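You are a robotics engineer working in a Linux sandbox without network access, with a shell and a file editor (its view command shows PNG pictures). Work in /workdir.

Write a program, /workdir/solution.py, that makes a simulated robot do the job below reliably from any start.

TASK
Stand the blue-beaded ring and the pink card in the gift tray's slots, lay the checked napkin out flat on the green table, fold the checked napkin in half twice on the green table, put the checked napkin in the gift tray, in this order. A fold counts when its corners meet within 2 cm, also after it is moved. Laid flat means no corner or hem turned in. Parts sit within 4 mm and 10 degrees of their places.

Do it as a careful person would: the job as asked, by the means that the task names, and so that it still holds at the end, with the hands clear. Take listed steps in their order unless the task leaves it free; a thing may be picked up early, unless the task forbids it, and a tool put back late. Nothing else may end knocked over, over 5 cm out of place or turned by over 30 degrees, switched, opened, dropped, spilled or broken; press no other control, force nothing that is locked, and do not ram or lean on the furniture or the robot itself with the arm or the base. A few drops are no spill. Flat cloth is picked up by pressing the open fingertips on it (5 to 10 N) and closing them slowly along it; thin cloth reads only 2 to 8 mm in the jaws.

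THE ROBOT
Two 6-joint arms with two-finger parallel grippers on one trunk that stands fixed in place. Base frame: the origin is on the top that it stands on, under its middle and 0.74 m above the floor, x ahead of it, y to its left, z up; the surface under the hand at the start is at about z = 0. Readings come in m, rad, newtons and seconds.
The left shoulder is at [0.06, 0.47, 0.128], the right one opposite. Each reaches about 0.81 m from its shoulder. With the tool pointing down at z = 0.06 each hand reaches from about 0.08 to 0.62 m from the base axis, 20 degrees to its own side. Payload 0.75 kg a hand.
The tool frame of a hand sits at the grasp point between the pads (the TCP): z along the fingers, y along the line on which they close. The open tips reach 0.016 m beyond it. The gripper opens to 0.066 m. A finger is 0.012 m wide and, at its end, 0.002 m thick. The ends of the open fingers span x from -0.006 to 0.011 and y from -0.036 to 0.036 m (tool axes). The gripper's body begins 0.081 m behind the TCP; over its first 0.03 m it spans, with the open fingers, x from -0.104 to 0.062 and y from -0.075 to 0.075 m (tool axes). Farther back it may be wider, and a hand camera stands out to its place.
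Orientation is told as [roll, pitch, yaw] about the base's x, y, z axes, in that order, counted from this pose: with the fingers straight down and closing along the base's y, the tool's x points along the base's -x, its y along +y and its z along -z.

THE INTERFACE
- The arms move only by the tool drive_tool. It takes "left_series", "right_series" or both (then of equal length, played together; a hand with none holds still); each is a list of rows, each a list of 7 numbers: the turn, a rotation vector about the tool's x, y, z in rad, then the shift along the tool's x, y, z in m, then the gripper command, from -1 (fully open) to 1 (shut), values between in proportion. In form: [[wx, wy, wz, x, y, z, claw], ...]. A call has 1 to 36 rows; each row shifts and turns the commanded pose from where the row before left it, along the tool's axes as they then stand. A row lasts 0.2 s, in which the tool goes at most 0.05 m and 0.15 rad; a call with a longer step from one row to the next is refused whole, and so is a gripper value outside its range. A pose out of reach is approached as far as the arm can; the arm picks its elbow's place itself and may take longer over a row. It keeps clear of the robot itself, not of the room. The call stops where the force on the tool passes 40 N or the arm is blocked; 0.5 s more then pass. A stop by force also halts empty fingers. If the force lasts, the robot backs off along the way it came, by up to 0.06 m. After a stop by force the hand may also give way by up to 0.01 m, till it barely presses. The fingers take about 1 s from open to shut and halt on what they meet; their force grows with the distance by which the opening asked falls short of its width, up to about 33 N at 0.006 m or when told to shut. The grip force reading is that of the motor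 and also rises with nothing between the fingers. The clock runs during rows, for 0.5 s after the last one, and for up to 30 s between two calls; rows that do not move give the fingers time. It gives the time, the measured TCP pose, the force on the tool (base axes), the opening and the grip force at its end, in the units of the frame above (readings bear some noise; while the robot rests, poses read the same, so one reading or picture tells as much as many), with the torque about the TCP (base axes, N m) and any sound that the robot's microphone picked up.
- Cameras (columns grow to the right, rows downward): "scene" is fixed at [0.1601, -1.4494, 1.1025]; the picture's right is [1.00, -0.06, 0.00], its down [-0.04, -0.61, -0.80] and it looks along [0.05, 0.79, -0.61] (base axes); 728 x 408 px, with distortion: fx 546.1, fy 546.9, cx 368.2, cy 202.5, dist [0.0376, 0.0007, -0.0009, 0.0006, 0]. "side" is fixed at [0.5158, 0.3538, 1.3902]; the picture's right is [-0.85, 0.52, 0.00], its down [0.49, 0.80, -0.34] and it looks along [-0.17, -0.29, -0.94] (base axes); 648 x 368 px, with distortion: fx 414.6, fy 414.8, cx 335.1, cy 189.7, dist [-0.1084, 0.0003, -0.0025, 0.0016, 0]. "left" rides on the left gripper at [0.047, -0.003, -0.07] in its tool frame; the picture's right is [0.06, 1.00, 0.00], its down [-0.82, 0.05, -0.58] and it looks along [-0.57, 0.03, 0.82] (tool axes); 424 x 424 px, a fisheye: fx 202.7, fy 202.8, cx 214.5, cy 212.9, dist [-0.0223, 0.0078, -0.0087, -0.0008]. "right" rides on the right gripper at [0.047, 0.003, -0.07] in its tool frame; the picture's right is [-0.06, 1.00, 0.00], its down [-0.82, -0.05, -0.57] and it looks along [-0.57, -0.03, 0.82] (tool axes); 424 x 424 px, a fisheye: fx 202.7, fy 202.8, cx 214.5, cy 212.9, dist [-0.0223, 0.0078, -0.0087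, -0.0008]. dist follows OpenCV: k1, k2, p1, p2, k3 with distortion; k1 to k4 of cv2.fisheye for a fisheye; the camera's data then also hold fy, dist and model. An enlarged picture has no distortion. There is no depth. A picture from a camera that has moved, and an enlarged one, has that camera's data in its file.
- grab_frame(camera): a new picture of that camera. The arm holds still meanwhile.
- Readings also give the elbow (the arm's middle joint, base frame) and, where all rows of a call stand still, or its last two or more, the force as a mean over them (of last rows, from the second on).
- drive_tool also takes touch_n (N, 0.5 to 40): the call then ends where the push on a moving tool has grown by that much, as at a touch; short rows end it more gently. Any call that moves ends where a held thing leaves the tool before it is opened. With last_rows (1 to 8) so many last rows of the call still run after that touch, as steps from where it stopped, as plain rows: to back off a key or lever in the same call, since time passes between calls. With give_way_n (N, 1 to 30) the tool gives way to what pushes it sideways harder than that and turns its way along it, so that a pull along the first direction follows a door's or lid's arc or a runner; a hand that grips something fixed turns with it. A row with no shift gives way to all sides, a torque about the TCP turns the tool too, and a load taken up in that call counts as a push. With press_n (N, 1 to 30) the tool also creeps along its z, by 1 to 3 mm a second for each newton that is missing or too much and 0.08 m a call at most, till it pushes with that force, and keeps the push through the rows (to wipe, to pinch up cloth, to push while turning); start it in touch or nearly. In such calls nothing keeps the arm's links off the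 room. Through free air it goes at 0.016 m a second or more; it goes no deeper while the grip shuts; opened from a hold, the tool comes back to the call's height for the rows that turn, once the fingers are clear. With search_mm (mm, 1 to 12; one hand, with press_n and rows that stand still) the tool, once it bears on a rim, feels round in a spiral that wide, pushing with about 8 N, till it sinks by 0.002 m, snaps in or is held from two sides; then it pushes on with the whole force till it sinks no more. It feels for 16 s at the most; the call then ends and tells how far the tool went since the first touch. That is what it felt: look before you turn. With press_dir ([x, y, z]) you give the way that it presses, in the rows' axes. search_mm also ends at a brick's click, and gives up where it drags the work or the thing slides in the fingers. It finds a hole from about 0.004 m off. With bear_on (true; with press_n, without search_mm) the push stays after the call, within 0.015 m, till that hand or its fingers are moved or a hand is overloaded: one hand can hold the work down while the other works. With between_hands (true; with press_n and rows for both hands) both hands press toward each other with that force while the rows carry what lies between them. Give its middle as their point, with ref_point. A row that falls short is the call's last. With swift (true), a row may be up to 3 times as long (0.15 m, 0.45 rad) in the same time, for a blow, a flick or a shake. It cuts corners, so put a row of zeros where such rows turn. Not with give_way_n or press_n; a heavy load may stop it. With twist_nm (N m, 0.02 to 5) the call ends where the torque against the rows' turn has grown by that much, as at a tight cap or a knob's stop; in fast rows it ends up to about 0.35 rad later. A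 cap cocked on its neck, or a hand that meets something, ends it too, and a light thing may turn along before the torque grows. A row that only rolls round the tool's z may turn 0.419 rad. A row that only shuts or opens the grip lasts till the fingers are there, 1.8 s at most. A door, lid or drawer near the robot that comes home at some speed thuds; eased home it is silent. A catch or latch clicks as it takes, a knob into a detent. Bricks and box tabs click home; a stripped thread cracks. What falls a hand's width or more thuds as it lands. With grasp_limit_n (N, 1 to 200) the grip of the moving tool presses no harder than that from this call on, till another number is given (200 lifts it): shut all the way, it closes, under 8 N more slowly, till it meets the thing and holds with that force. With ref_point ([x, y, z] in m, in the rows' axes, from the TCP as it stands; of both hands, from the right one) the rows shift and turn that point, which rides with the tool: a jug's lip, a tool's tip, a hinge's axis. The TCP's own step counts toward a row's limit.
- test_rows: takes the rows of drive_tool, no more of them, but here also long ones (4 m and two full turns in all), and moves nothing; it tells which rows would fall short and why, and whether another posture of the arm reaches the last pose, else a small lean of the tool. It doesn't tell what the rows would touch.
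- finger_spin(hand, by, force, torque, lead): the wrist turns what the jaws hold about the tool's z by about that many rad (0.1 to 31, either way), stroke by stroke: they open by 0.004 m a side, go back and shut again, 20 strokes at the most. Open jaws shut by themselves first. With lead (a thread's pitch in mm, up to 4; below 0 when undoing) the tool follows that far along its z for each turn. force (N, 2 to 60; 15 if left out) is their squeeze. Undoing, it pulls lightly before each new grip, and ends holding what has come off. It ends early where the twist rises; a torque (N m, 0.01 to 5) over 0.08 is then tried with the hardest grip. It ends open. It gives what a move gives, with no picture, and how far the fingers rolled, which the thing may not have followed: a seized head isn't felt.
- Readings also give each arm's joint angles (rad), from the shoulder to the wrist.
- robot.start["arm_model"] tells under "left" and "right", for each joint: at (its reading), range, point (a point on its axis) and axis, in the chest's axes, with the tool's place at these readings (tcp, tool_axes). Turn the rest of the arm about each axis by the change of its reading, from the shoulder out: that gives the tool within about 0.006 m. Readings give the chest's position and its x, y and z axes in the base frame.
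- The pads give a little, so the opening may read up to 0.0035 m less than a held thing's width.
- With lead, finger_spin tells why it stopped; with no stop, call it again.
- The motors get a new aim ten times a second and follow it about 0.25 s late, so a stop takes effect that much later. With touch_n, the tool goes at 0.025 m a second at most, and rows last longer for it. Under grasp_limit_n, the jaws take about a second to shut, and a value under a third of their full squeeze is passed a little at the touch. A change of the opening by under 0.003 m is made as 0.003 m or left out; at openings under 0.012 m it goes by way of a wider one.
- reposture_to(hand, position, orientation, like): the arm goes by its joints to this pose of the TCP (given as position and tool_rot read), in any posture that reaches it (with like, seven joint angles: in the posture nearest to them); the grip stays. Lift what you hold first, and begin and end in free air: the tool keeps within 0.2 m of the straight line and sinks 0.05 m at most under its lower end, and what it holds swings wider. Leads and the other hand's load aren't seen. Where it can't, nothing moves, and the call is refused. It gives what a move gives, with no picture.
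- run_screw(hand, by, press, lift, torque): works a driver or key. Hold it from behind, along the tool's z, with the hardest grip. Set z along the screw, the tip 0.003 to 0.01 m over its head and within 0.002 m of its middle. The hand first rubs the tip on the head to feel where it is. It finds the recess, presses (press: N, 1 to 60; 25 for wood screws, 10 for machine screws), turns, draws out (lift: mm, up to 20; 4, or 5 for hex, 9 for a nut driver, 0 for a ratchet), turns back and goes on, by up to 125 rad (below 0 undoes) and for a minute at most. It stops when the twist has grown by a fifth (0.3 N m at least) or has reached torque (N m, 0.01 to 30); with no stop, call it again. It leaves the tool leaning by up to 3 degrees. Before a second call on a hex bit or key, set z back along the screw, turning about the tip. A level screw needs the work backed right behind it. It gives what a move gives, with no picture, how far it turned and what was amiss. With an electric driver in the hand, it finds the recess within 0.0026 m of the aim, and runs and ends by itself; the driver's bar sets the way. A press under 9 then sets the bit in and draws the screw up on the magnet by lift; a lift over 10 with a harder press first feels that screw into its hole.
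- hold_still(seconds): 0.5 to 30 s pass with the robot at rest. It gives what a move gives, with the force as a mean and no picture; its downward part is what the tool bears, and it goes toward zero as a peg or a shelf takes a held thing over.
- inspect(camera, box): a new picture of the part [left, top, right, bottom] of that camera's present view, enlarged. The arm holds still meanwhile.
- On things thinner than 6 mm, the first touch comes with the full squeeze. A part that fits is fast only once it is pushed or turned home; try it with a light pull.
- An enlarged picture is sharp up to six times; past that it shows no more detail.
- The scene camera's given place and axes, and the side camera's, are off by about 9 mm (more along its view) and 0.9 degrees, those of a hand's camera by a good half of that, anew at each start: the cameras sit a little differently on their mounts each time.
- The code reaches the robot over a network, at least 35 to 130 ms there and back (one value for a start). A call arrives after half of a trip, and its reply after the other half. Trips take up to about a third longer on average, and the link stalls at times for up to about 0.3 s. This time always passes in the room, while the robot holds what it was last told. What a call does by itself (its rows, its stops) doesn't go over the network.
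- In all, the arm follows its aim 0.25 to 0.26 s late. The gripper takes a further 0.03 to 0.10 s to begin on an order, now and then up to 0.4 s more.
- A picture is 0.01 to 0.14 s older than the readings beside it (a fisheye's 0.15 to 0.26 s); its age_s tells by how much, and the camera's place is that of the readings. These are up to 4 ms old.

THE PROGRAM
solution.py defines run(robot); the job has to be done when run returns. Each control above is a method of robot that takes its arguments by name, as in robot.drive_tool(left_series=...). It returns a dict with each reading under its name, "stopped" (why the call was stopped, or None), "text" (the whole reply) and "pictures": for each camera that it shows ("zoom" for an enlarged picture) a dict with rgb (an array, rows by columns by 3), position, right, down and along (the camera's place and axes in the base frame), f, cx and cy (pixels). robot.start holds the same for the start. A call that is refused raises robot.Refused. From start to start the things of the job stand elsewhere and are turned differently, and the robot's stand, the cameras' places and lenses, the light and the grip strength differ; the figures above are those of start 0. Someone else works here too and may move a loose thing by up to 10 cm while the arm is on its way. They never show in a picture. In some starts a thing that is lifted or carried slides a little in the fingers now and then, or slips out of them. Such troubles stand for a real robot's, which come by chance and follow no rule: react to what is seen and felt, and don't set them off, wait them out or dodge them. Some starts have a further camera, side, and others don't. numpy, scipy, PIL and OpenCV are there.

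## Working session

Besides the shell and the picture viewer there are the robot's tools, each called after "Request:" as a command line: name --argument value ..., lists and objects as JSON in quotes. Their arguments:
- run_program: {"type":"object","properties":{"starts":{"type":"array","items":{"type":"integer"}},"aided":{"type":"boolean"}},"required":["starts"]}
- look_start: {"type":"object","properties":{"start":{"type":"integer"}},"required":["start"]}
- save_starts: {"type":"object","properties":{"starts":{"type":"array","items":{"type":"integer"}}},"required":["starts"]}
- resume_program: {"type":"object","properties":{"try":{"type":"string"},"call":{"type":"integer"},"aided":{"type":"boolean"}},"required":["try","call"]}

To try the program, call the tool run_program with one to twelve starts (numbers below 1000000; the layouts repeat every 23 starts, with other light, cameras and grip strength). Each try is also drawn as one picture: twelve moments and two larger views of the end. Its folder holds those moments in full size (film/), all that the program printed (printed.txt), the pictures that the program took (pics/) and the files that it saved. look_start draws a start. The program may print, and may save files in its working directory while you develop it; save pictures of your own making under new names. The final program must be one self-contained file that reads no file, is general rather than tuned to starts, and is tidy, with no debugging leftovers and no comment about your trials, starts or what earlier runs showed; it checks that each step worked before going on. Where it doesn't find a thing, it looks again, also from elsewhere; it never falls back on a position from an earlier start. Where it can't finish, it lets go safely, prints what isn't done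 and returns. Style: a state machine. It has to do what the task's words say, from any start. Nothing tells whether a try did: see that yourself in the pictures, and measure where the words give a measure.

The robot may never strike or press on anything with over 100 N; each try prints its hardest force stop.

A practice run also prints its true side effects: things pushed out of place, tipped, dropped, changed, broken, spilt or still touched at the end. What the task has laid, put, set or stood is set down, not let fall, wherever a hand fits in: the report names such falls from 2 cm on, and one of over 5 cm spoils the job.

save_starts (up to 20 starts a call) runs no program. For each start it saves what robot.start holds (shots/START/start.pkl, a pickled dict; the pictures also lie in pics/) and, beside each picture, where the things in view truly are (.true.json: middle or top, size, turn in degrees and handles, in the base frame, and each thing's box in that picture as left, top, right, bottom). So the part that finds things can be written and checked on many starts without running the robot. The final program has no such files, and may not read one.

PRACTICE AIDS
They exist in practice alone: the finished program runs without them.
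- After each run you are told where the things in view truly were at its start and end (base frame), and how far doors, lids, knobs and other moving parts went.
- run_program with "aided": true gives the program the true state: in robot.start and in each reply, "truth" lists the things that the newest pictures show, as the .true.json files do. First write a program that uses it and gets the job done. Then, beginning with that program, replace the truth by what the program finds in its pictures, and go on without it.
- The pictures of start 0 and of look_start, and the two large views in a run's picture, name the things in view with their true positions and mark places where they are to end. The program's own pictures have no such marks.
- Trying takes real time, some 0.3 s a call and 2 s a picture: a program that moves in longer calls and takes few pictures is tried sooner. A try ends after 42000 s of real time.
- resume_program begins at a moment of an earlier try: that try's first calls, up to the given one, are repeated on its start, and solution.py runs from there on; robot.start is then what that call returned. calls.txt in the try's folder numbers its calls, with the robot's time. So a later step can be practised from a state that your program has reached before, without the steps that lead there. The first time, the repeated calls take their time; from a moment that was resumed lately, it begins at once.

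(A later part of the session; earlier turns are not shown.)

```bash
cd /workdir; cat dev/exp.py dev/sum.py dev/lab.py dev/job.py dev/aided.py dev/harness.py; cat solution.py
```

```text
"""dev: capped runs with the truth deciding what is flat or folded"""
from job import *
import g_cloth, f_map
def true_folds(d):
    t=d.truth['checked napkin']; C=np.array(t['own_corners']); D=np.sort(norm(C[:,None]-C),1)
    if D.max()<0.0205: return 2
    if D[:,1].max()<0.02 and D[:,2].min()>0.3: return 1
    if D[:,1].min()>0.329 and t['lies_open']>=0.96: return 0
    return None
def sides(d):
    t=d.truth['checked napkin']; C=np.array(t['own_corners']); c=C.mean(0); o=np.argsort(np.arctan2(*(C-c)[:,1::-1].T))
    return ' '.join('%d:%s'%(i,(C[i]*1e3).round().astype(int)) for i in o)
def gated(d,job,cap,gate=True,films=True):
    own=g_cloth.folds_of; log0=HOOK[0]
    def log(tag,*a):
        if tag=='napkin':
            log0(tag,a[0],(own(a[0]),true_folds(d)))
            if d.truth['checked napkin']['lies_open']>0.8: print('     ',sides(d))
            return
        if tag=='centre': print(f' {d.n} centre',*[np.round(x,4) if not isinstance(x,Arm) else '' for x in a]); return
        if tag=='taut':
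            log0(tag,*a)
            if films: film(d,'taut',('scene',),[0.42,0,0.2],0.27); print('     hang',sides(d),'back',a[2].back)
            return
        if tag=='laid':
            if films: film(d,'laid',('scene',),[0.38,0,0.03],0.24); print(f' {d.n} laid',ntr(d)[1],sides(d))
            return
        log0(tag,*a)
    HOOK[0]=log
    if gate: i_job.folds_of=lambda top: true_folds(d)
    i_job.STATES['inspect_napkin']=State(job.visits['inspect_napkin']+cap,'inspect_napkin')
    i_job.STATES['flatten']=State(job.visits['flatten']+cap-1,'inspect_napkin')
def batch(variants,cap):
    def go(robot):
        v=variants[startno()]; V.update(v); d=begin(robot); print('variant',v)
        job=Job(d); d.body=job.body; hook(d,job); gated(d,job,cap)
        finish=job.finish; job.finish=lambda:None; job.__dict__.pop('finish'); Job.finish,fin=(lambda s:None),Job.finish
        job.run()
        if job.visits['inspect_napkin']==0:
            print('RIGID FAILED',job.done); job.recover(Trouble('x'),False); job.room.boxes.pop('napkin',None); job.run('inspect_napkin')
        fin(job); report(d)
    return guarded(go)
import sys,re,glob
for f in sorted(glob.glob('/workdir/runs/%s_start*/out.txt'%sys.argv[1]),key=lambda f:int(re.search(r'start(\d+)',f).group(1))):
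    s=re.search(r'start(\d+)',f).group(1)
    if sys.argv[2:] and s not in sys.argv[2:]: continue
    out=[]; last=None; rep=0
    for l in open(f):
        l=l.strip(); m=None
        if l.startswith('variant'): out.append(l[8:])
        elif m:=re.match(r'(\d+) NAP area (\S+) dev (\d+) sides \[(.*?)\] folds (.*?) \| open (\S+) top (\d+)(?: (pairs \d+ \d+|worst \d+))?',l):
            o=float(m[6]); sd=sorted(map(int,m[4].split()))
            out.append('\n   %s:%d%%'%(m[1],o*100)+(' d%s s%d-%d t%s'%(m[3],sd[0],sd[-1],m[7]) if o>0.85 or m[8] else '')+(' '+m[8] if m[8] else '')+('' if m[5] in('(None, None)','None') else ' F'+m[5].replace(' ','')))
        elif m:=re.match(r'\d+ hem (\S+)',l): out.append('H'+m[1])
        elif re.match(r'\d+ trail',l): out.append('T')
        elif m:=re.match(r'\d+ span 0\.(\d+) -> 0\.(\d+)',l): out.append(m[1]+'>'+m[2])
        elif re.match(r'[a-z_ ]+: ',l) or l.startswith(('FAIL','RIGID','Not done','All done')):
            l=l.replace('; the commanded pose is now the measured one','')[:70]
            if l!=last: out.append('['+l+']')
            last=l
    print('##',s,' '.join(out).replace(' \n   ',' | '))
"""dev: single cloth experiments from resumed moments"""
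from exp import *
def old(robot,path):
    d,b,q=resume(robot,path)
    for a in b.arms: a.cargo=None; a.berth=0.008
    b.room.shoulders=[a.shoulder for a in b.arms]; b.room.frames={}; b.room.homes={}
    b.room.boxes['bed']=b.room.boxes.pop('gift tray')
    return d,b,q
def corners(d,cam='scene'):
    r=d.inspect(camera=cam,box=[200,60,520,340]) if cam=='scene' else d.inspect(camera=cam,box=[150,150,270,270])
    return np.array(d.truth['checked napkin']['own_corners'])
def mm(p): return str((np.asarray(p)*1e3).round().astype(int))
def lens(d,pairs):
    C=corners(d); return ' '.join('%.0f(z%.0f)'%(1e3*norm((C[i]-C[j])[:2]),1e3*max(C[i,2],C[j,2])) for i,j in pairs)
def down(b,poses,bite,force):
    b.travel({a:a.solve(hovering(a,poses[a],0.05)) if a in poses else a.parked for a in b.arms},widths=dict.fromkeys(poses,bite))
    b.move({a:shifted(p,0.01*Z) for a,p in poses.items()},step=0.025,rest=1,skip=['bed'])
    b.move(poses,step=0.008,rest=1,free=False,skip=['bed']); b.bear_down(list(poses),force)
def rise(b,arms,by,step=0.004):
    for a in arms: a.push=np.zeros(3)
    b.move({a:shifted(a.aim,by*Z) for a in arms},step=step,free=False,skip=['bed'])
def two_layers(d,b,arm,x,y,across,bite,force,pairs,pace=0.006,shut=0.0,restore=True):
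    pose=pinch_choices(b,arm,Grip(np.array([x,y,0]),across),[0])[0].pose
    s='x%.3f y%.3f bite %.3f F %d shut %.4f: '%(x,y,bite,force,shut)+lens(d,pairs)
    down(b,{arm:pose},bite,force); s+=' at '+mm(arm.pose.p)+' f%.0f'%arm.force[2]
    b.grip({arm:shut},pace=pace); s+=' | shut %.4f '%arm.gap+lens(d,pairs)
    rise(b,[arm],0.018); s+=' | %.4f'%arm.gap; rise(b,[arm],0.045,0.02); s+=' up %.4f '%arm.gap+lens(d,pairs)
    print(s)
    if restore:
        b.move({arm:shifted(pose,0.002*Z)},step=0.015,rest=1,free=False); b.bear_down([arm],5); b.grip({arm:OPEN},pace=0.01); rise(b,[arm],0.04,0.02)
def shot(d,tag,pic): keep(d,tag,pic)
def runno():
    import re; return int(re.search(r'runs/(\d+)_',os.getcwd()).group(1))
def close_look(d,b,arm,c,out,tag,r=0.05):
    eye=b.ranked(arm,[Pose(at_height(c+0.0*out,0.05),attitude(y,l)) for y in np.arange(-3,3,0.4) for l in(0,0.3,0.6)])[0]
    b.travel(b.alone(arm,eye.q),widths={arm:OPEN}); keep(d,tag,b.zoom(arm,c-0.02*out,r))
def slide(b,arm,by,step=0.008): b.move({arm:shifted(arm.aim,by)},step=step,free=False,skip=['bed'])
"""dev wrapper: the job with logging against the truth"""
from aided import *
import i_job
from i_job import *
NAMES={'cornered ring':'blue-beaded ring','ring':'blue-beaded ring','fallen ring':'blue-beaded ring','card':'pink card','stand':'card stand','block':'ring block','full stand':'card stand'}
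def tr(d,n):
    t=d.truth.get(NAMES[n]); return '%s %s y%.0f t%.0f'%(n,(np.array(t['centre'])*1e3).round().astype(int),t['yaw'],t['tilt']) if t else ''
def ntr(d):
    t=d.truth.get('checked napkin')
    if not t or 'own_corners' not in t: return None,''
    C=np.array(t['own_corners']); D=norm(C[:,None]-C)*1e3
    s='open %.2f top %.0f'%(t['lies_open'],t['top_z']*1e3)
    if D.max()<60: s+=' worst %.0f '%D.max()+' '.join(str((c*1e3).round().astype(int)) for c in C[np.argsort(-C[:,2])])
    elif np.sort(D,1)[:,1].max()<50: s+=' pairs %.0f %.0f '%(np.sort(D,1)[:,1].min(),np.sort(D,1)[:,1].max())+' '.join(str((c*1e3).round().astype(int)) for c in C[np.lexsort((-C[:,2],C[:,1]>C[:,1].mean()))])
    return C,s
def hook(d,job,verbose=1):
    b=job.body; cur=['ring']; store=[]; os.makedirs('v',exist_ok=True); last={}
    def dump(name,obj):
        b.robot=None; pickle.dump(obj,open(name,'wb')); b.robot=d
    def peek():
        if d.truth: d.inspect(camera='right',box=[150,150,270,270])
    import g_cloth
    if not hasattr(g_cloth,'ov0'): g_cloth.ov0=g_cloth.overview
    def ov(body,c):
        last['pics']=g_cloth.ov0(body,c); return last['pics']
    g_cloth.overview=ov
    def log(tag,*a):
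        if tag=='state':
            print(f'{d.n} t{d.t:.0f} == {a[0]}')
            if a[0]!='inspect_napkin': dump(f'c{d.n:03d}.pkl',(d.n,d.start,d.truth,job,a[0]))
        elif tag=='trouble':
            import traceback; print('   at','<'.join(f'{f.name}:{f.lineno}' for f in traceback.extract_tb(a[0].__traceback__)[:0:-1]))
        elif tag=='fit':
            p,name,f,q,f0=a; cv2.imwrite(f'v/{d.n:03d}_{name.replace(" ","")}_{p.arm.name}.png',fitpic(p)[...,::-1])
            if name in NAMES: cur[0]=name
            dump(f'v/{d.n:03d}_fit.pkl',(b,name,p.arm.name,p.data,p.q,p.width,f0,f,dict(d.truth)))
            print(f' {d.n} fit {p.arm.name[0]} {name} {told(f,f0)} q{q:.2f}', '|',tr(d,cur[0]))
        elif tag=='gripped': print(f' {d.n} gripped {a[0].gap} lean {np.degrees(np.arccos(min(1,-a[0].pose.R[2,2]))):.0f}')
        elif tag in('at','down'): print(f' {d.n} {tag}',told(a[1]))
        elif tag=='slot': peek(); print(f' {d.n} {a[1]}',told(a[2]),a[0].force.round(),'|',tr(d,cur[0]))
        elif tag=='any ring': print(f' {d.n} any ring',told(a[0]),round(a[1],2),'|',tr(d,'ring'))
        elif tag=='napkin':
            tv=a[0]; C,s=ntr(d); q,dev=tv.quad(); last['tv']=tv; last['C']=C; last['f']=f'v/{d.n:03d}_top.png'
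            print(f' {d.n} NAP area {tv.area:.4f} dev {dev*1e3:.0f} sides',(norm(np.roll(q,-1,0)-q)*1e3).round().astype(int),'folds',a[1],'|',s)
            cv2.imwrite(last['f'],draw(tv,C)); dump(f'v/{d.n:03d}_top.pkl',(b,[(p.arm.name,p.data,p.q,p.width) for p in last['pics']],C))
        elif tag in('hem','trail'):
            pts=[g.p for g in a[0].grips] if tag=='hem' else [p.p for p in a[0].values()]
            print(f' {d.n} {tag}',round(a[0].merit,2) if tag=='hem' else [x.name for x in a[0]],*[(p[:2]*1e3).round().astype(int) for p in pts])
            cv2.imwrite(last['f'],draw(last['tv'],last['C'],pts))
        elif tag=='press': last['press']=[((x.pose.p-P.p)*1e3).round(1).tolist() for x,P in a[0].items()]
        elif tag=='shut': last['shut']=[x.gap for x in a[0]]
        elif tag=='lifted': print(f' {d.n} pinch',last['press'],last['shut'],[x.gap for x in a[0]])
        elif tag=='taut': print(f' {d.n} span {a[0]:.3f} -> {a[1]:.3f}',[x.gap for x in b.arms])
        elif tag=='laid':
            if job.folds>0: peek(); print(f' {d.n} laid',ntr(d)[1])
        elif tag in('calibrated','tray'): print(' ',tag,*a)
    HOOK[0]=log
def report(d): print('END',int(d.t),'calls',d.n,*[tr(d,n) for n in('ring','card','stand','block')],ntr(d)[1])
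def whole(robot):
    d=begin(robot); job=Job(d); d.body=job.body; hook(d,job); job.run(); report(d)
def go_on(robot,path,state=None):
    d=begin(robot); d.n,d.start,T,job,st=pickle.load(open(path,'rb')); d.truth={**T,**d.truth}; d.body=job.body; job.body.robot=d
    hook(d,job); return d,job,state or st
from harness import *
from e_body import *
def room_from_truth(b,d):
    for k in ('blue-beaded ring','pink card','ring block','card stand','gift tray'):
        t=d.truth.get(k)
        if t: b.room.boxes[k]=Box(np.array(t['centre']),np.radians(t['yaw']),t['size'][:2],t['foot_top_z'][1])
def boot(robot):
    d=begin(robot); b=d.body=Body(d)
    fake=type(robot).__name__=='Fake'
    if fake: robot.body=b; sys.stdout=sys.__stdout__
    for a in b.arms: b.synchronise(a)
    pics=survey(b)
    if fake:
        t=d.truth['green table_top']['top']; table=np.array([0,0.745,t[1]+0.62,0.08,0.62-t[1]]); tray=np.r_[d.truth['gift tray']['centre'][:2],0]; m=0
    else:
        tray=guess_tray(pics); table,tray,m=calibrate(b.arms,pics,tray)
    for a in b.arms: b.greens[a]=np.median([p.green for p in pics if p.arm is a],0)
    b.room.table=table; room_from_truth(b,d)
    print(table,tray,m)
    return d,b,pics,tray
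def nap(d,tag=''):
    t=d.truth['checked napkin']; print(tag,'t',d.t,'call',d.n,'real',round(time.time()-d.t0),t.get('own_corners'),t.get('lies_open'),t.get('top_z'))
    return np.array(t['own_corners']),np.array(t['centre'])
from g_cloth import *
def draw(tv,truth=None,marks=(),crop=0.27):
    im=np.clip(tv.rgb*[140,160,125],0,255).astype(np.uint8)[...,::-1]; im=cv2.resize(im,None,fx=2,fy=2)
    u=lambda p: tuple(int(round(v)) for v in tv.cells(p)*2+0.5)
    if tv.area:
        o=tv.outline
        for p in o[::2]: cv2.circle(im,u(p),0,(0,255,255),-1)
        for c in tv.corners():
            col=(0,0,255) if c.true>0.45 else (0,0,0); cv2.line(im,u(c.p),u(c.p+0.02*c.outward),col,2)
            cv2.putText(im,str(int(np.degrees(c.angle))),u(c.p+0.025*c.outward),0,0.4,col,1)
        for k,h in enumerate(tv.hems()[:3]):
            col=[(0,128,255),(0,200,0),(200,200,0)][k]
            for g in h.grips: cv2.line(im,u(g.p-BITE/2*heading(g.across)),u(g.p+BITE/2*heading(g.across)),col,2 if k==0 else 1)
            cv2.putText(im,'%.2f'%h.merit,u((h.grips[0].p+h.grips[1].p)/2),0,0.55,(0,0,0),2); cv2.line(im,u(h.grips[0].p),u(h.grips[1].p),col,1)
        mid=u((o.min(0)+o.max(0))/2)
    else: mid=(im.shape[1]//2,im.shape[0]//2)
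    for i,p in enumerate([] if truth is None else truth): cv2.circle(im,u(p),5,(255,0,255),1); cv2.putText(im,str(i),u(p),0,0.45,(255,0,255),1)
    for p in marks: cv2.drawMarker(im,u(p),(0,140,255),0,12,2)
    h=int(crop*1000); return cv2.getRectSubPix(im,(2*h,2*h),mid)[::-1,::-1].copy() if 0 else cv2.getRectSubPix(im,(2*h,2*h),mid)

def logged(d,b,tag,pics,marks=(),**k):
    tv=TopView(pics,b.room,**k); C,c=nap(d,tag) if 'own_corners' in d.truth['checked napkin'] else (None,None)
    os.makedirs('v',exist_ok=True); cv2.imwrite(f'v/{d.n:03d}_{tag}_top.png',draw(tv,C,marks))
    b.robot=None; pickle.dump((b,[(p.arm.name,p.data,p.q,p.width) for p in pics],C),open(f'v/{d.n:03d}_{tag}.pkl','wb')); b.robot=d
    return tv
def load_view(f):
    b,P,C=pickle.load(open(f,'rb')); pics=[]
    for name,data,q,w in P:
        a=getattr(b,name); a.q=q; a.gap=w; pics.append(Picture(a,data,b.greens[a]))
    return b,pics,C
def guarded(go):
    def run(robot):
        try: go(robot)
        except Exception:
            import traceback; e=sys.exc_info(); print('FAIL',repr(e[1])[:200],'<'.join(f'{f.name}:{f.lineno}' for f in traceback.extract_tb(e[2])[:0:-1]))
    return run
def startno():
    import re; m=re.search(r'start(\d+)',os.getcwd()); return int(m.group(1)) if m else 0

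def shots(d,b,tray):
    """close pictures of ring, card and slots"""
    L,R=b.arms; out=[]
    ring,card=(d.truth[k] for k in('blue-beaded ring','pink card'))
    navy=at_height(tray,0.035)+0.1225*heading(tray[2])+0.0575*heading(tray[2]+np.pi/2); pink=navy-0.115*heading(tray[2]+np.pi/2)
    for t,turn,slot,ryaw in((ring,0,navy,0),(ring,np.pi/2,navy,1.5),(card,np.pi/2,pink,0),(card,0,pink,1.5)):
        p=at_height(t['centre'],0.125); yaw=np.radians(t['yaw'])+turn
        cl=b.ranked(L,[L.upright(p,yaw+h) for h in(0,np.pi)]); cr=b.ranked(R,[R.upright(slot+0.06*Z,ryaw)])
        if not cl: continue
        b.travel({L:cl[0].q,R:cr[0].q})
        for a,q,r in((L,np.array(t['centre']),0.07),(R,slot,0.065)):
            z=b.zoom(a,q,r); out.append((a.name,t['name'],z.data,z.q,z.width)); keep(d,'shot',z)
    b.robot=None; pickle.dump((b,out,d.truth,tray),open('shots.pkl','wb')); b.robot=d

def fitpic(p,frame=None,size=300):
    im=p.data['rgb'].copy(); e,m=refine.last
    for u,k in zip(e.pixels,m): cv2.circle(im,tuple(np.round(u).astype(int).tolist()),2,(0,255,0) if abs(k)<0.0007 else (255,0,0),-1)
    return im
def told(f,g=None):
    if g is not None: f=compose(inverse(g),f)
    return '%s %s'%((f.p*1e3).round(1),np.degrees(rotvec(f.R)).round(1))
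import sys,os,time,pickle,glob
sys.path.insert(0,'/workdir/src')
import numpy as np
np.set_printoptions(precision=4,suppress=True,linewidth=200)
class Dev:
    """logs calls; keeps the newest truth"""
    def __init__(s,robot,base=0):
        s._r=robot; s.start=robot.start; s.Refused=robot.Refused; s.n=base; s.truth={}; s.body=None; s.moves=[]; s.t=robot.start.get('t',0); s.t0=time.time()
        s._truth(robot.start)
    def _truth(s,r):
        for t in r.get('truth') or []: s.truth[t['name']+('_top' if 'top' in t else '')]=t
    def __getattr__(s,name):
        f=getattr(s._r,name)
        def call(**k):
            r=f(**k); s.n+=1; s._truth(r); s.t=r.get('t',s.t)
            if 'text' in r and name not in('grab_frame','inspect'):
                std=('t','position','tool_rot','force','moment','grip_width','gripper_force','joint angles','elbow','chest position','chest axes','mean force','stops so far','hardest press of base, trunk or arm so far')
                ex=[l for l in r['text'].split('\n') if l and l.split(':')[0].replace('left_','').replace('right_','') not in std and 'joints allow' not in l]
                if ex: print('   !!',s.n,ex)
            return r
        return call
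    def save(s,name,obj):
        b=s.body; b.robot=None
        pickle.dump((s.n,s.start,s.truth,b,obj),open(name+'.pkl','wb')); b.robot=s
        print('CHECKPOINT',name,'call',s.n,'t',s.t,'real',round(time.time()-s.t0))
def begin(robot):
    sys.stdout=open('out.txt','w',buffering=1)
    return Dev(robot)
def resume(robot,path):
    d=begin(robot); d.n,d.start,T,d.body,obj=pickle.load(open(path,'rb')); d.truth={**T,**d.truth}; d.body.robot=d
    return d,d.body,obj
def film(d,tag,cams=('side','scene'),at=None,half=0.25):
    import cv2
    from cam import Cam
    for c in cams:
        if c not in d.start['pictures']: continue
        C=Cam(d.start['pictures'][c]); at=np.array([0.35,0.05,0.1] if at is None else at); u=C.proj(at); h=C.f[0]*half/np.linalg.norm(at-C.p); H,W=C.rgb.shape[:2]
        box=[int(max(0,u[0]-h*1.2)),int(max(0,u[1]-h)),int(min(W,u[0]+h*1.2)),int(min(H,u[1]+h))]
        im=d.inspect(camera=c,box=box)['pictures']['zoom']['rgb']
        os.makedirs('v',exist_ok=True); cv2.imwrite(f'v/{d.n:03d}_{tag}_{c}.png',im[...,::-1])
def keep(d,tag,pic):
    import cv2
    os.makedirs('v',exist_ok=True); cv2.imwrite(f'v/{d.n:03d}_{tag}_{pic.arm.name}.png',pic.data['rgb'][...,::-1])
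import sys; sys.path.insert(0,'/workdir/dev')
from lab import *
@guarded
def run(robot):
    k=runno()-42
    d,job,_=go_on(robot,'/workdir/runs/032_start37/c268.pkl'); b=job.body; L,R=b.arms; HOOK[0]=lambda *a:None
    q,dev=job.top.quad(); c=q[np.argmax(q@[1,-1,0])]; out=unit(c-q.mean(0)); side=np.cross(Z,out)
    def st(tag,pic=False):
        C=corners(d); print(tag,mm(R.pose.p),'corner',mm(C[1]),'rel',mm([(C[1]-R.pose.p)@v for v in(out,side,Z)]),R.gap,'lag',mm(R.aim.p-R.pose.p),R.force.round(),d.truth['checked napkin']['lies_open'])
        if pic: keep(d,tag,b.zoom(R,at_height(C[1],0),0.035))
        return C[1]
    ch={R:[x for x in pinch_choices(b,R,Grip(c-0.025*out-0.003*side,bearing(out)),[0])],L:pinch_choices(b,L,Grip(c-0.22*out,bearing(out)))}
    for cost,pair in compatible(b,ch):
        if R.solve(shifted(pair[R].pose,0.03*out)) is not None: break
    P={a:x.pose for a,x in pair.items()}
    down(b,P,0.04,4); b.bear_down([L],14); b.grip({R:0.0},pace=0.006); st('shut'); rise(b,[R],0.008,0.004); st('up')
    for i in range(3): slide(b,R,0.008*out,0.004); st('pull',i==2)
    b.grip({R:0.02}); st('open'); rise(b,[R,L],0.02,0.015); st('end',True)
```

```bash
cd /workdir; python dev/sum.py 032 | cut -c1-900; cat mont.py
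```

```text
## 23 {'overshoot': 0.0, 'stretch': 0.5} | 135:25% T | 152:48% H1.08 295>353 | 178:55% H1.05 123>153 | 201:62% H2.38 321>335 | 223:91% d24 s301-342 t28 H2.21 301>328 | 248:95% d13 s330-345 t17 H2.3 316>333 | 269:93% d10 s303-348 t19 H2.39 326>337 | 291:100% d3 s345-348 t7 F(0,0) 321>323 | 309:51% d4 s174-350 t15 pairs 6 8 F(1,1) 138>140 | 327:33% T | 344:28% T [Not done: lay the napkin out flat; fold the napkin twice; put the napk]
## 27 {'overshoot': 0.0} [card: no free way to carry the full stand] [while letting go: no free way to carry the full stand] [while letting go: no way through [[0.26, 0.36, 0.12]]] [clear_table: no way through [[0.18, 0.29, 0.05]]] [while letting go: no way through [[0.18, 0.29, 0.05]]] | 166:22% T | 183:31% T | 200:30% T | 217:35% T | 233:26% T | 250:30% T | 267:34% H0.87 [flatten: a pinch came up empty] | 283:36% T | 299:35% H0.86 282>342 | 324:56% H1.46 248>262 | 346:71% [Not done: lay the napkin out flat; fold the napkin twice; put the napk]
## 30 {'overshoot': 0.02} [card: the grasp of the full stand missed] [card: the card's slot is not where it was] [card: the card is not in its slot] [card: the card is nowhere to be seen] [RIGID FAILED 1] [inspect_napkin: no free way for the arms] [while letting go: no free way for the arms] [Not done: stand the card in its slot; lay the napkin out flat; fold th]
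## 32 {'overshoot': 0.0, 'stretch': 0.5} | 123:23% T | 139:44% H1.02 121>125 | 159:78% H1.8 283>336 | 185:92% d26 s307-347 t30 H2.2 [flatten: a pinch came up empty] [while letting go: no way through [[0.18, -0.14, 0.04]]] | 203:92% d23 s312-340 t28 H2.19 312>325 | 224:88% d5 s306-344 t23 H1.95 288>301 | 246:82% H1.93 280>296 | 268:90% d13 s305-349 t17 H1.75 300>306 | 289:87% d12 s263-351 t30 H1.77 295>298 [flatten: the hands can't lay the napkin down there] | 308:34% H1.73 317>376 | 333:47% [Not done: lay the napkin out flat; fold the napkin twice; put the napk]
## 34 {'overshoot': 0.0} | 143:21% T | 159:32% H0.9 159>203 | 183:65% H1.47 213>230 | 204:69% H2.14 318>320 | 225:98% d7 s340-352 t13 F(0,0) 320>322 | 243:49% d9 s162-350 t29 pairs 7 16 F(1,1) 134>136 | 260:32% H1.01 119>138 | 280:63% H1.25 293>298 | 301:88% d13 s311-346 t20 H1.78 288>306 | 323:93% d13 s331-347 t15 H1.79 311>313 | 344:86% d5 s296-350 t18 H1.8 276>293 [Not done: lay the napkin out flat; fold the napkin twice; put the napk]
## 36 {'overshoot': 0.0} | 111:21% T | 128:40% T | 145:46% H1.21 168>196 | 169:68% H1.7 231>242 [flatten: the hands can't lay the napkin down there] | 186:24% d14 s100-304 t45 pairs 39 42 T | 202:33% H1.01 196>212 | 225:52% H1.59 265>285 | 245:28% T | 261:43% H0.81 [flatten: stopped in row 6 (left hand): the held thing left the tool] | 281:42% T | 297:37% [Not done: lay the napkin out flat; fold the napkin twice; put the napk]
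## 37 {'overshoot': 0.02} | 137:21% T | 154:35% T [flatten: a pinch came up empty] | 166:36% T | 183:33% H1.15 271>330 | 208:52% T | 225:38% H0.76 131>136 | 246:73% H2.33 316>318 | 268:98% d11 s339-345 t9 F(0,None) H2.12 311>313 | 290:92% d22 s318-346 t29 H2.13 306>308 | 311:87% d14 s283-341 t30 H2.01 288>308 | 334:96% d14 s328-351 t19 [Not done: lay the napkin out flat; fold the napkin twice; put the napk]
## 39 {'overshoot': 0.0} [stand_back: the stand is not back in its place] [RIGID FAILED 2] | 160:24% T | 173:47% H1.1 172>186 | 195:77% H1.79 305>307 | 216:98% d10 s335-343 t30 F(0,None) H2.25 317>319 | 237:89% d12 s308-342 t30 H1.95 283>286 | 260:94% d17 s322-346 t34 H2.17 322>324 | 280:88% d12 s306-343 t32 H1.48 301>303 | 300:81% H1.88 298>339 | 325:81% H1.76 289>307 [flatten: the hands can't lay the napkin down there] | 345:23% d34 s60-344 t40 pairs 11 26 T | 358:31% [while letting go: the stand is not back in its place] [Not done: lay the napkin out flat; fold the napkin twice; put the napk]
## 41 {'overshoot': 0.02} [ring: the ring is not where it was] [ring: no free way for the arms] [card: the card is not in its slot] [card: the card is nowhere to be seen] [RIGID FAILED 1] | 353:28% T | 369:37% T [flatten: stopped in row 5 (left hand): the held thing left the tool] | 382:36% T | 398:32% T | 414:30% T | 431:39% H1.02 282>341 | 456:63% H2.06 293>327 | 477:96% d5 s317-348 t30 H2.17 321>323 | 496:95% d5 s323-347 t28 F(0,None) H2.39 321>323 | 515:96% d7 s335-344 t29 F(0,0) 312>314 | 533:49% d62 s104-367 t33 pairs 17 23 H1.61 305>307 [while letting go: the stand is nowhere to be seen] [Not done: lay the napkin out flat; fold the napkin twice; put the napk]
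## 43 {'overshoot': 0.02} [card: the full stand is not where it was] | 171:26% T | 187:37% H1.29 271>316 | 209:69% H2.2 280>298 [flatten: the hands can't lay the napkin down there] | 228:28% T | 244:40% H1.18 137>153 | 264:77% H2.29 319>321 | 284:89% d18 s302-346 t30 H2.09 298>317 | 306:97% d14 s319-351 t17 H2.37 323>325 | 326:86% d7 s303-344 t33 H2.03 283>287 | 346:93% d22 s299-354 t23 H2.06 316>318 | 365:93% d20 s330-347 t23 [Not done: lay the napkin out flat; fold the napkin twice; put the napk]
## 44 {'overshoot': 0.0, 'stretch': 0.5} | 142:25% T | 159:28% T | 176:28% T | 193:27% T | 210:33% H1.52 212>241 | 235:62% H2.04 [flatten: a pinch came up empty] | 253:63% H1.32 309>324 | 277:91% d9 s293-348 t24 H2.21 319>333 | 299:87% d9 s302-348 t13 H2.04 289>300 | 321:97% d15 s335-349 t12 H1.91 307>318 | 345:97% d17 s337-344 t13 [Not done: lay the napkin out flat; fold the napkin twice; put the napk]
## 45 {'overshoot': 0.0, 'stretch': 0.5} | 151:22% T [flatten: stopped in row 4 (left hand): the held thing left the tool] | 164:23% T | 181:27% T | 198:32% H1.48 225>231 | 218:41% H1.01 227>253 [flatten: the hands can't lay the napkin down there] | 239:22% T | 256:28% T | 272:34% H1.45 278>297 | 295:78% H1.93 287>291 | 316:88% d7 s311-341 t26 H1.65 280>283 | 337:83% [Not done: lay the napkin out flat; fold the napkin twice; put the napk]
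import sys,glob
from PIL import Image, ImageDraw
def mont(files,out,cols=3,h=424,label=True):
    ims=[Image.open(f).convert('RGB') for f in files]
    ims=[i.resize((int(i.width*h/i.height),h),Image.LANCZOS) for i in ims]
    rows=[list(zip(ims,files))[i:i+cols] for i in range(0,len(ims),cols)]
    W=max(sum(i.width for i,_ in r) for r in rows)
    M=Image.new('RGB',(W,h*len(rows)))
    d=ImageDraw.Draw(M)
    for k,r in enumerate(rows):
        x=0
        for i,f in r:
            M.paste(i,(x,k*h))
            if label: d.text((x+3,k*h+3),f.split('/')[-1][:-4],fill=(255,255,0))
            x+=i.width
    M.save(out)
if __name__=='__main__':
    import os; os.system("rm -f /workdir/pics/m.png")
    mont([f for f in sys.argv[3:] if os.path.exists(f)],'/workdir/pics/m.png',int(sys.argv[1]),int(sys.argv[2]))
```

```bash
cd /workdir; grep -v '^ *[0-9]* fit' runs/032_start44/out.txt | sed -n '25,90p' | cut -c1-170; ls runs/032_start44; head -c 1500 runs/032_start44/calls.txt
```

```text
 107 slid [38.9 -0.3 19.4] [0.2 7.  0. ] [-7. -4.  1.] | card [ 454 -386   56] y90 t7
 113 home [39.8  0.8 11.2] [ 0.2 -0.4  0.3] [-2.  0.  8.] | card [ 453 -389   43] y90 t0
117 t200 == stand_back
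 122 at [-0.2  0.3  0.6] [-0.1 -0.  -0.1]
 123 gripped 0.0297 lean 13
 130 down [213.9 390.4  -1.2] [ 0.1  0.  67.3]
133 t238 == clear_table
140 t249 == inspect_napkin
 142 NAP area 0.0405 dev 48 sides [189 225 159 272] folds (None, None) | open 0.25 top 67
142 t254 == flatten
 142 trail ['left'] [344 362]
 149 pinch [[0.0, -0.3, -0.2]] [0.0027] [0.0021]
153 t287 == inspect_napkin
 159 NAP area 0.0329 dev 23 sides [245 153 196 243] folds (None, None) | open 0.28 top 47
159 t295 == flatten
 159 trail ['left'] [560 255]
 166 pinch [[-0.3, -0.8, 1.5]] [0.0036] [0.0033]
170 t325 == inspect_napkin
 176 NAP area 0.0317 dev 27 sides [146 316 143 186] folds (None, None) | open 0.28 top 36
176 t332 == flatten
 176 trail ['left'] [576 240]
 183 pinch [[-1.2, 0.4, 1.2]] [0.0051] [0.0021]
187 t362 == inspect_napkin
 193 NAP area 0.0314 dev 30 sides [179 300 143 146] folds (None, None) | open 0.27 top 48
193 t370 == flatten
 193 trail ['left'] [598 257]
 200 pinch [[-1.7, -0.5, 3.9]] [0.003] [0.003]
204 t401 == inspect_napkin
 210 NAP area 0.0391 dev 44 sides [313 450 329  65] folds (None, None) | open 0.33 top 59
210 t408 == flatten
 210 hem 1.52 [359 157] [557 231]
 217 pinch [[-0.2, 0.2, -0.1], [0.3, -1.6, 2.0]] [0.003, 0.0012] [0.003, 0.0012]
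 221 span 0.212 -> 0.241 [0.003, 0.0012]
     hang 0:[ 424 -135  370] 3:[ 451 -120  119] 2:[450 113 115] 1:[431 173 369] back [1. 0. 0.]
 225 laid open 0.56 top 46 0:[ 215 -133    1] 3:[ 505 -102   12] 2:[403 145  26] 1:[224 172  26]
232 t451 == inspect_napkin
 235 NAP area 0.0737 dev 27 sides [278 368 214 260] folds (None, None) | open 0.62 top 46
235 t456 == flatten
 235 hem 2.04 [158 -90] [457 -47]
 241 pinch [[0.7, 0.6, 1.9], [-1.7, -0.2, -0.9]] [0.0, 0.0018] [0.0, 0.0018]
flatten: a pinch came up empty
   at pinch:96<spread:283<flatten:161
247 t485 == inspect_napkin
 253 NAP area 0.0754 dev 28 sides [274 376 233 249] folds (None, None) | open 0.63 top 45
253 t492 == flatten
 253 hem 1.32 [156 -91] [462 -48]
 260 pinch [[-0.6, 1.0, -1.4], [-0.1, 0.5, -1.0]] [0.0018, 0.0042] [0.0018, 0.0021]
 263 span 0.309 -> 0.324 [0.0015, 0.0021]
     hang 3:[ 426 -167  365] 2:[ 463 -178  107] 1:[471 141 106] 0:[443 169 373] back [1. 0. 0.]
 267 laid open 0.85 top 28 3:[ 223 -155    1] 2:[ 498 -193   13] 1:[515 137  19] 0:[232 172   3]
274 t537 == inspect_napkin
 277 NAP area 0.1084 dev 9 sides [293 335 343 348] folds (None, None) | open 0.91 top 24
      3:[ 204 -147    1] 2:[ 485 -182   13] 1:[494 151  16] 0:[155 168   1]
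277 t542 == flatten
 277 hem 2.21 [480 131] [162 141]
 284 pinch [[0.2, -0.3, -0.7], [-1.5, -1.9, 0.2]] [0.0042, 0.0024] [0.0018, 0.0024]
 287 span 0.319 -> 0.333 [0.0018, 0.0024]
     hang 3:[ 437 -164  107] 0:[ 442 -180  372] 2:[465 153  98] 1:[443 156 365] back [1. 0. 0.]
 291 laid open 0.86 top 20 0:[ 242 -178    0] 3:[ 503 -168   12] 2:[516 161  13] 1:[247 159   0]
296 t591 == inspect_napkin
 299 NAP area 0.1057 dev 9 sides [348 302 339 312] folds (None, None) | open 0.87 top 13
      0:[ 246 -177    1] 3:[ 503 -168   12] 2:[516 161  13] 1:[247 161   1]
299 t596 == flatten
 299 hem 2.04 [505 141] [216 145]
 306 pinch [[-1.3, 0.4, -0.8], [-0.1, -0.3, 1.9]] [0.0021, 0.0066] [0.0018, 0.0015]
 309 span 0.289 -> 0.300 [0.0018, 0.0015]
c000.pkl
c026.pkl
c041.pkl
c065.pkl
c078.pkl
c092.pkl
c117.pkl
c133.pkl
c142.pkl
c159.pkl
c176.pkl
c193.pkl
c210.pkl
c235.pkl
c253.pkl
c277.pkl
c299.pkl
c321.pkl
calls.txt
film
film.png
out.txt
pics
printed.txt
solution.py
v
1 0.8 s reposture_to
2 1.7 s reposture_to
3 4.2 s drive_tool
4 4.3 s grab_frame
5 4.4 s grab_frame
6 7.9 s drive_tool
7 8.1 s grab_frame
8 8.2 s grab_frame
9 13.1 s drive_tool
10 13.3 s grab_frame
11 13.4 s grab_frame
12 16.8 s drive_tool
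13 16.9 s grab_frame
14 17.1 s grab_frame
15 20.8 s drive_tool
16 20.9 s grab_frame
17 21.1 s grab_frame
18 23.8 s drive_tool
19 23.9 s grab_frame
20 24.0 s grab_frame
21 27.5 s drive_tool
22 27.7 s grab_frame
23 27.8 s grab_frame
24 34.6 s drive_tool
25 34.7 s grab_frame
26 34.8 s grab_frame
27 55.6 s drive_tool
28 55.8 s inspect
29 58.0 s drive_tool
30 58.1 s inspect
31 60.2 s drive_tool
32 61.3 s drive_tool
33 61.4 s inspect
34 65.4 s drive_tool
35 65.5 s inspect
36 66.9 s drive_tool
37 67.9 s drive_tool
38 69.0 s drive_tool
39 70.8 s drive_tool
40 70.9 s inspect
41 73.9 s drive_tool
42 78.5 s drive_tool
43 78.6 s inspect
44 80.6 s drive_tool
45 80.7 s inspect
46 82.8 s drive_tool
47 83.9 s drive_tool
48 84.0 s inspect
49 88.9 s drive_tool
50 89.0 s inspect
51 89.3 s inspect
52 91.0 s drive_tool
53 92.0 s drive_tool
54 93.0 s drive_tool
55 93.2 s inspect
56 96.9 s drive_tool
57 97.0 s inspect
58 99.3 s drive_tool
59 100.3 s drive_tool
60 101.3 s drive_tool
61 101.5 s inspect
62 103.3 s drive_tool
63 103.4 s inspect
64 106.1 s drive_tool
65 106.2 s inspect
66 110.2 s drive_tool
67 110.3 s grab_frame
68 110.4 s inspect
69 115.9 s drive_tool
70 116.0 s inspect
71 123.8 s drive_tool
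72 125.8 s drive_tool
73 125.9 s grab_frame
74 128.0 s drive
```

```bash
cd /workdir; python mont.py 5 330 $(ls runs/032_start44/v/*_top.png | head -5) $(ls runs/032_start27/v/*_top.png | head -10)
```

```text
(no output)
```

View /workdir/pics/m.png

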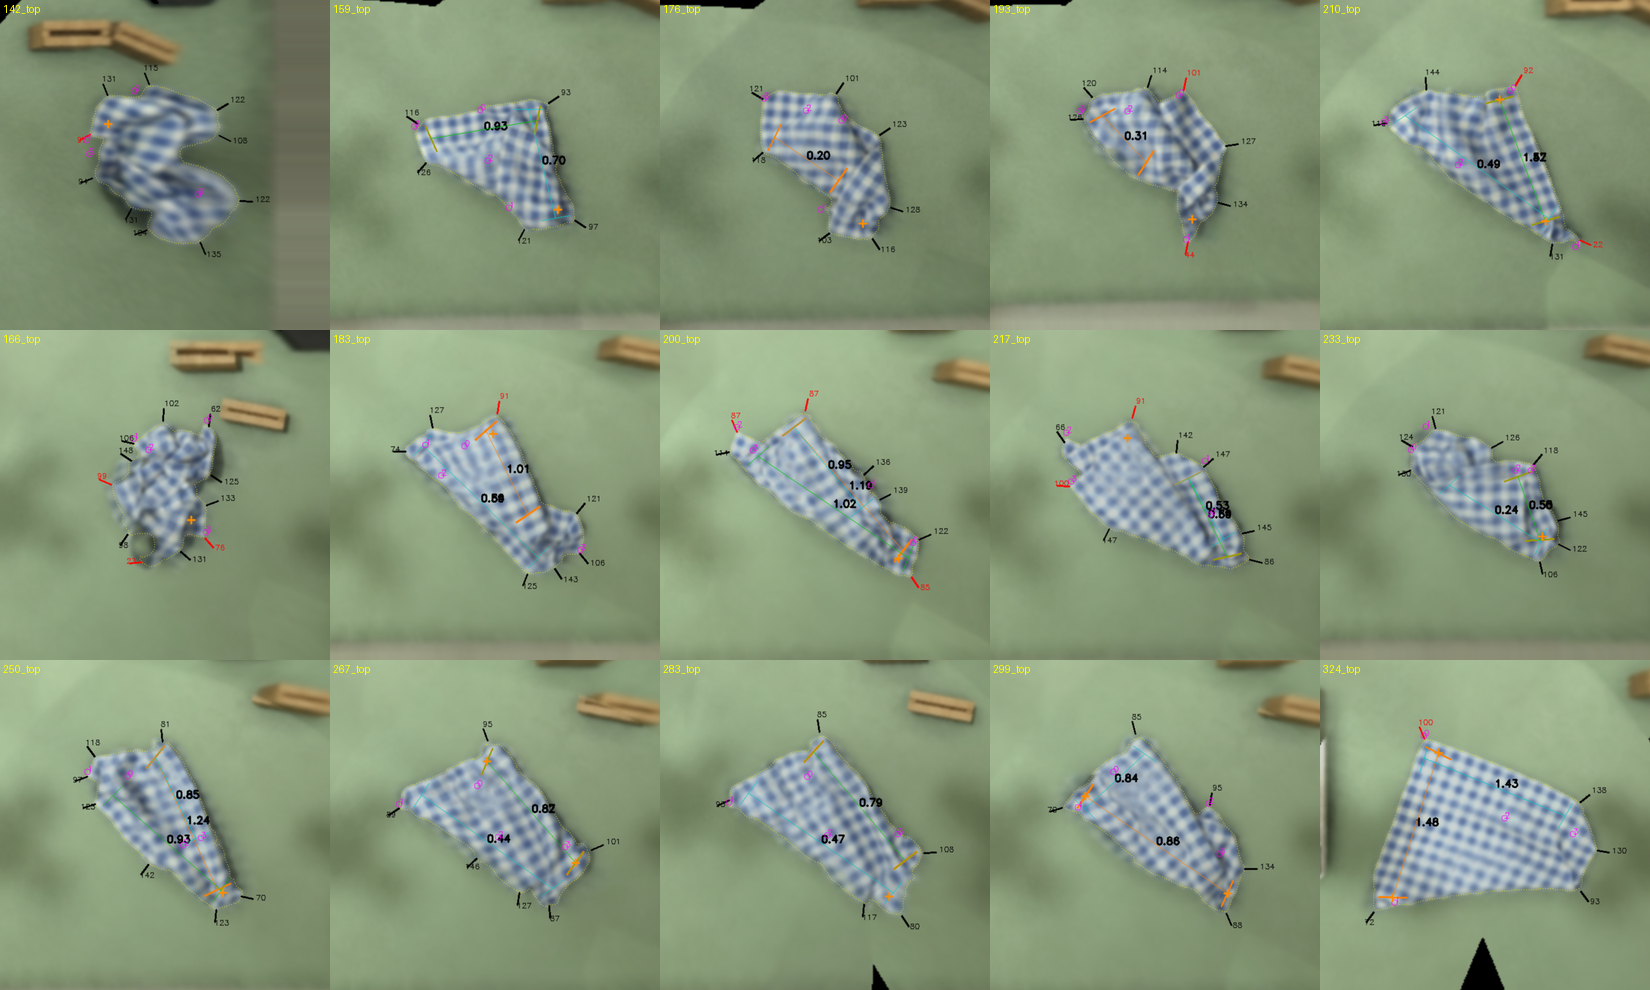

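```bash
cd /workdir; python mont.py 5 380 runs/032_start23/v/{223,248,269}_top.png runs/032_start32/v/{185,224,268,289}_top.png runs/032_start39/v/{216,237,260,280}_top.png runs/032_start43/v/{284,306,326,346}_top.png runs/032_start44/v/{277,299,321}_top.png runs/032_start41/v/{477,515}_top.png
```

```text
(no output)
```

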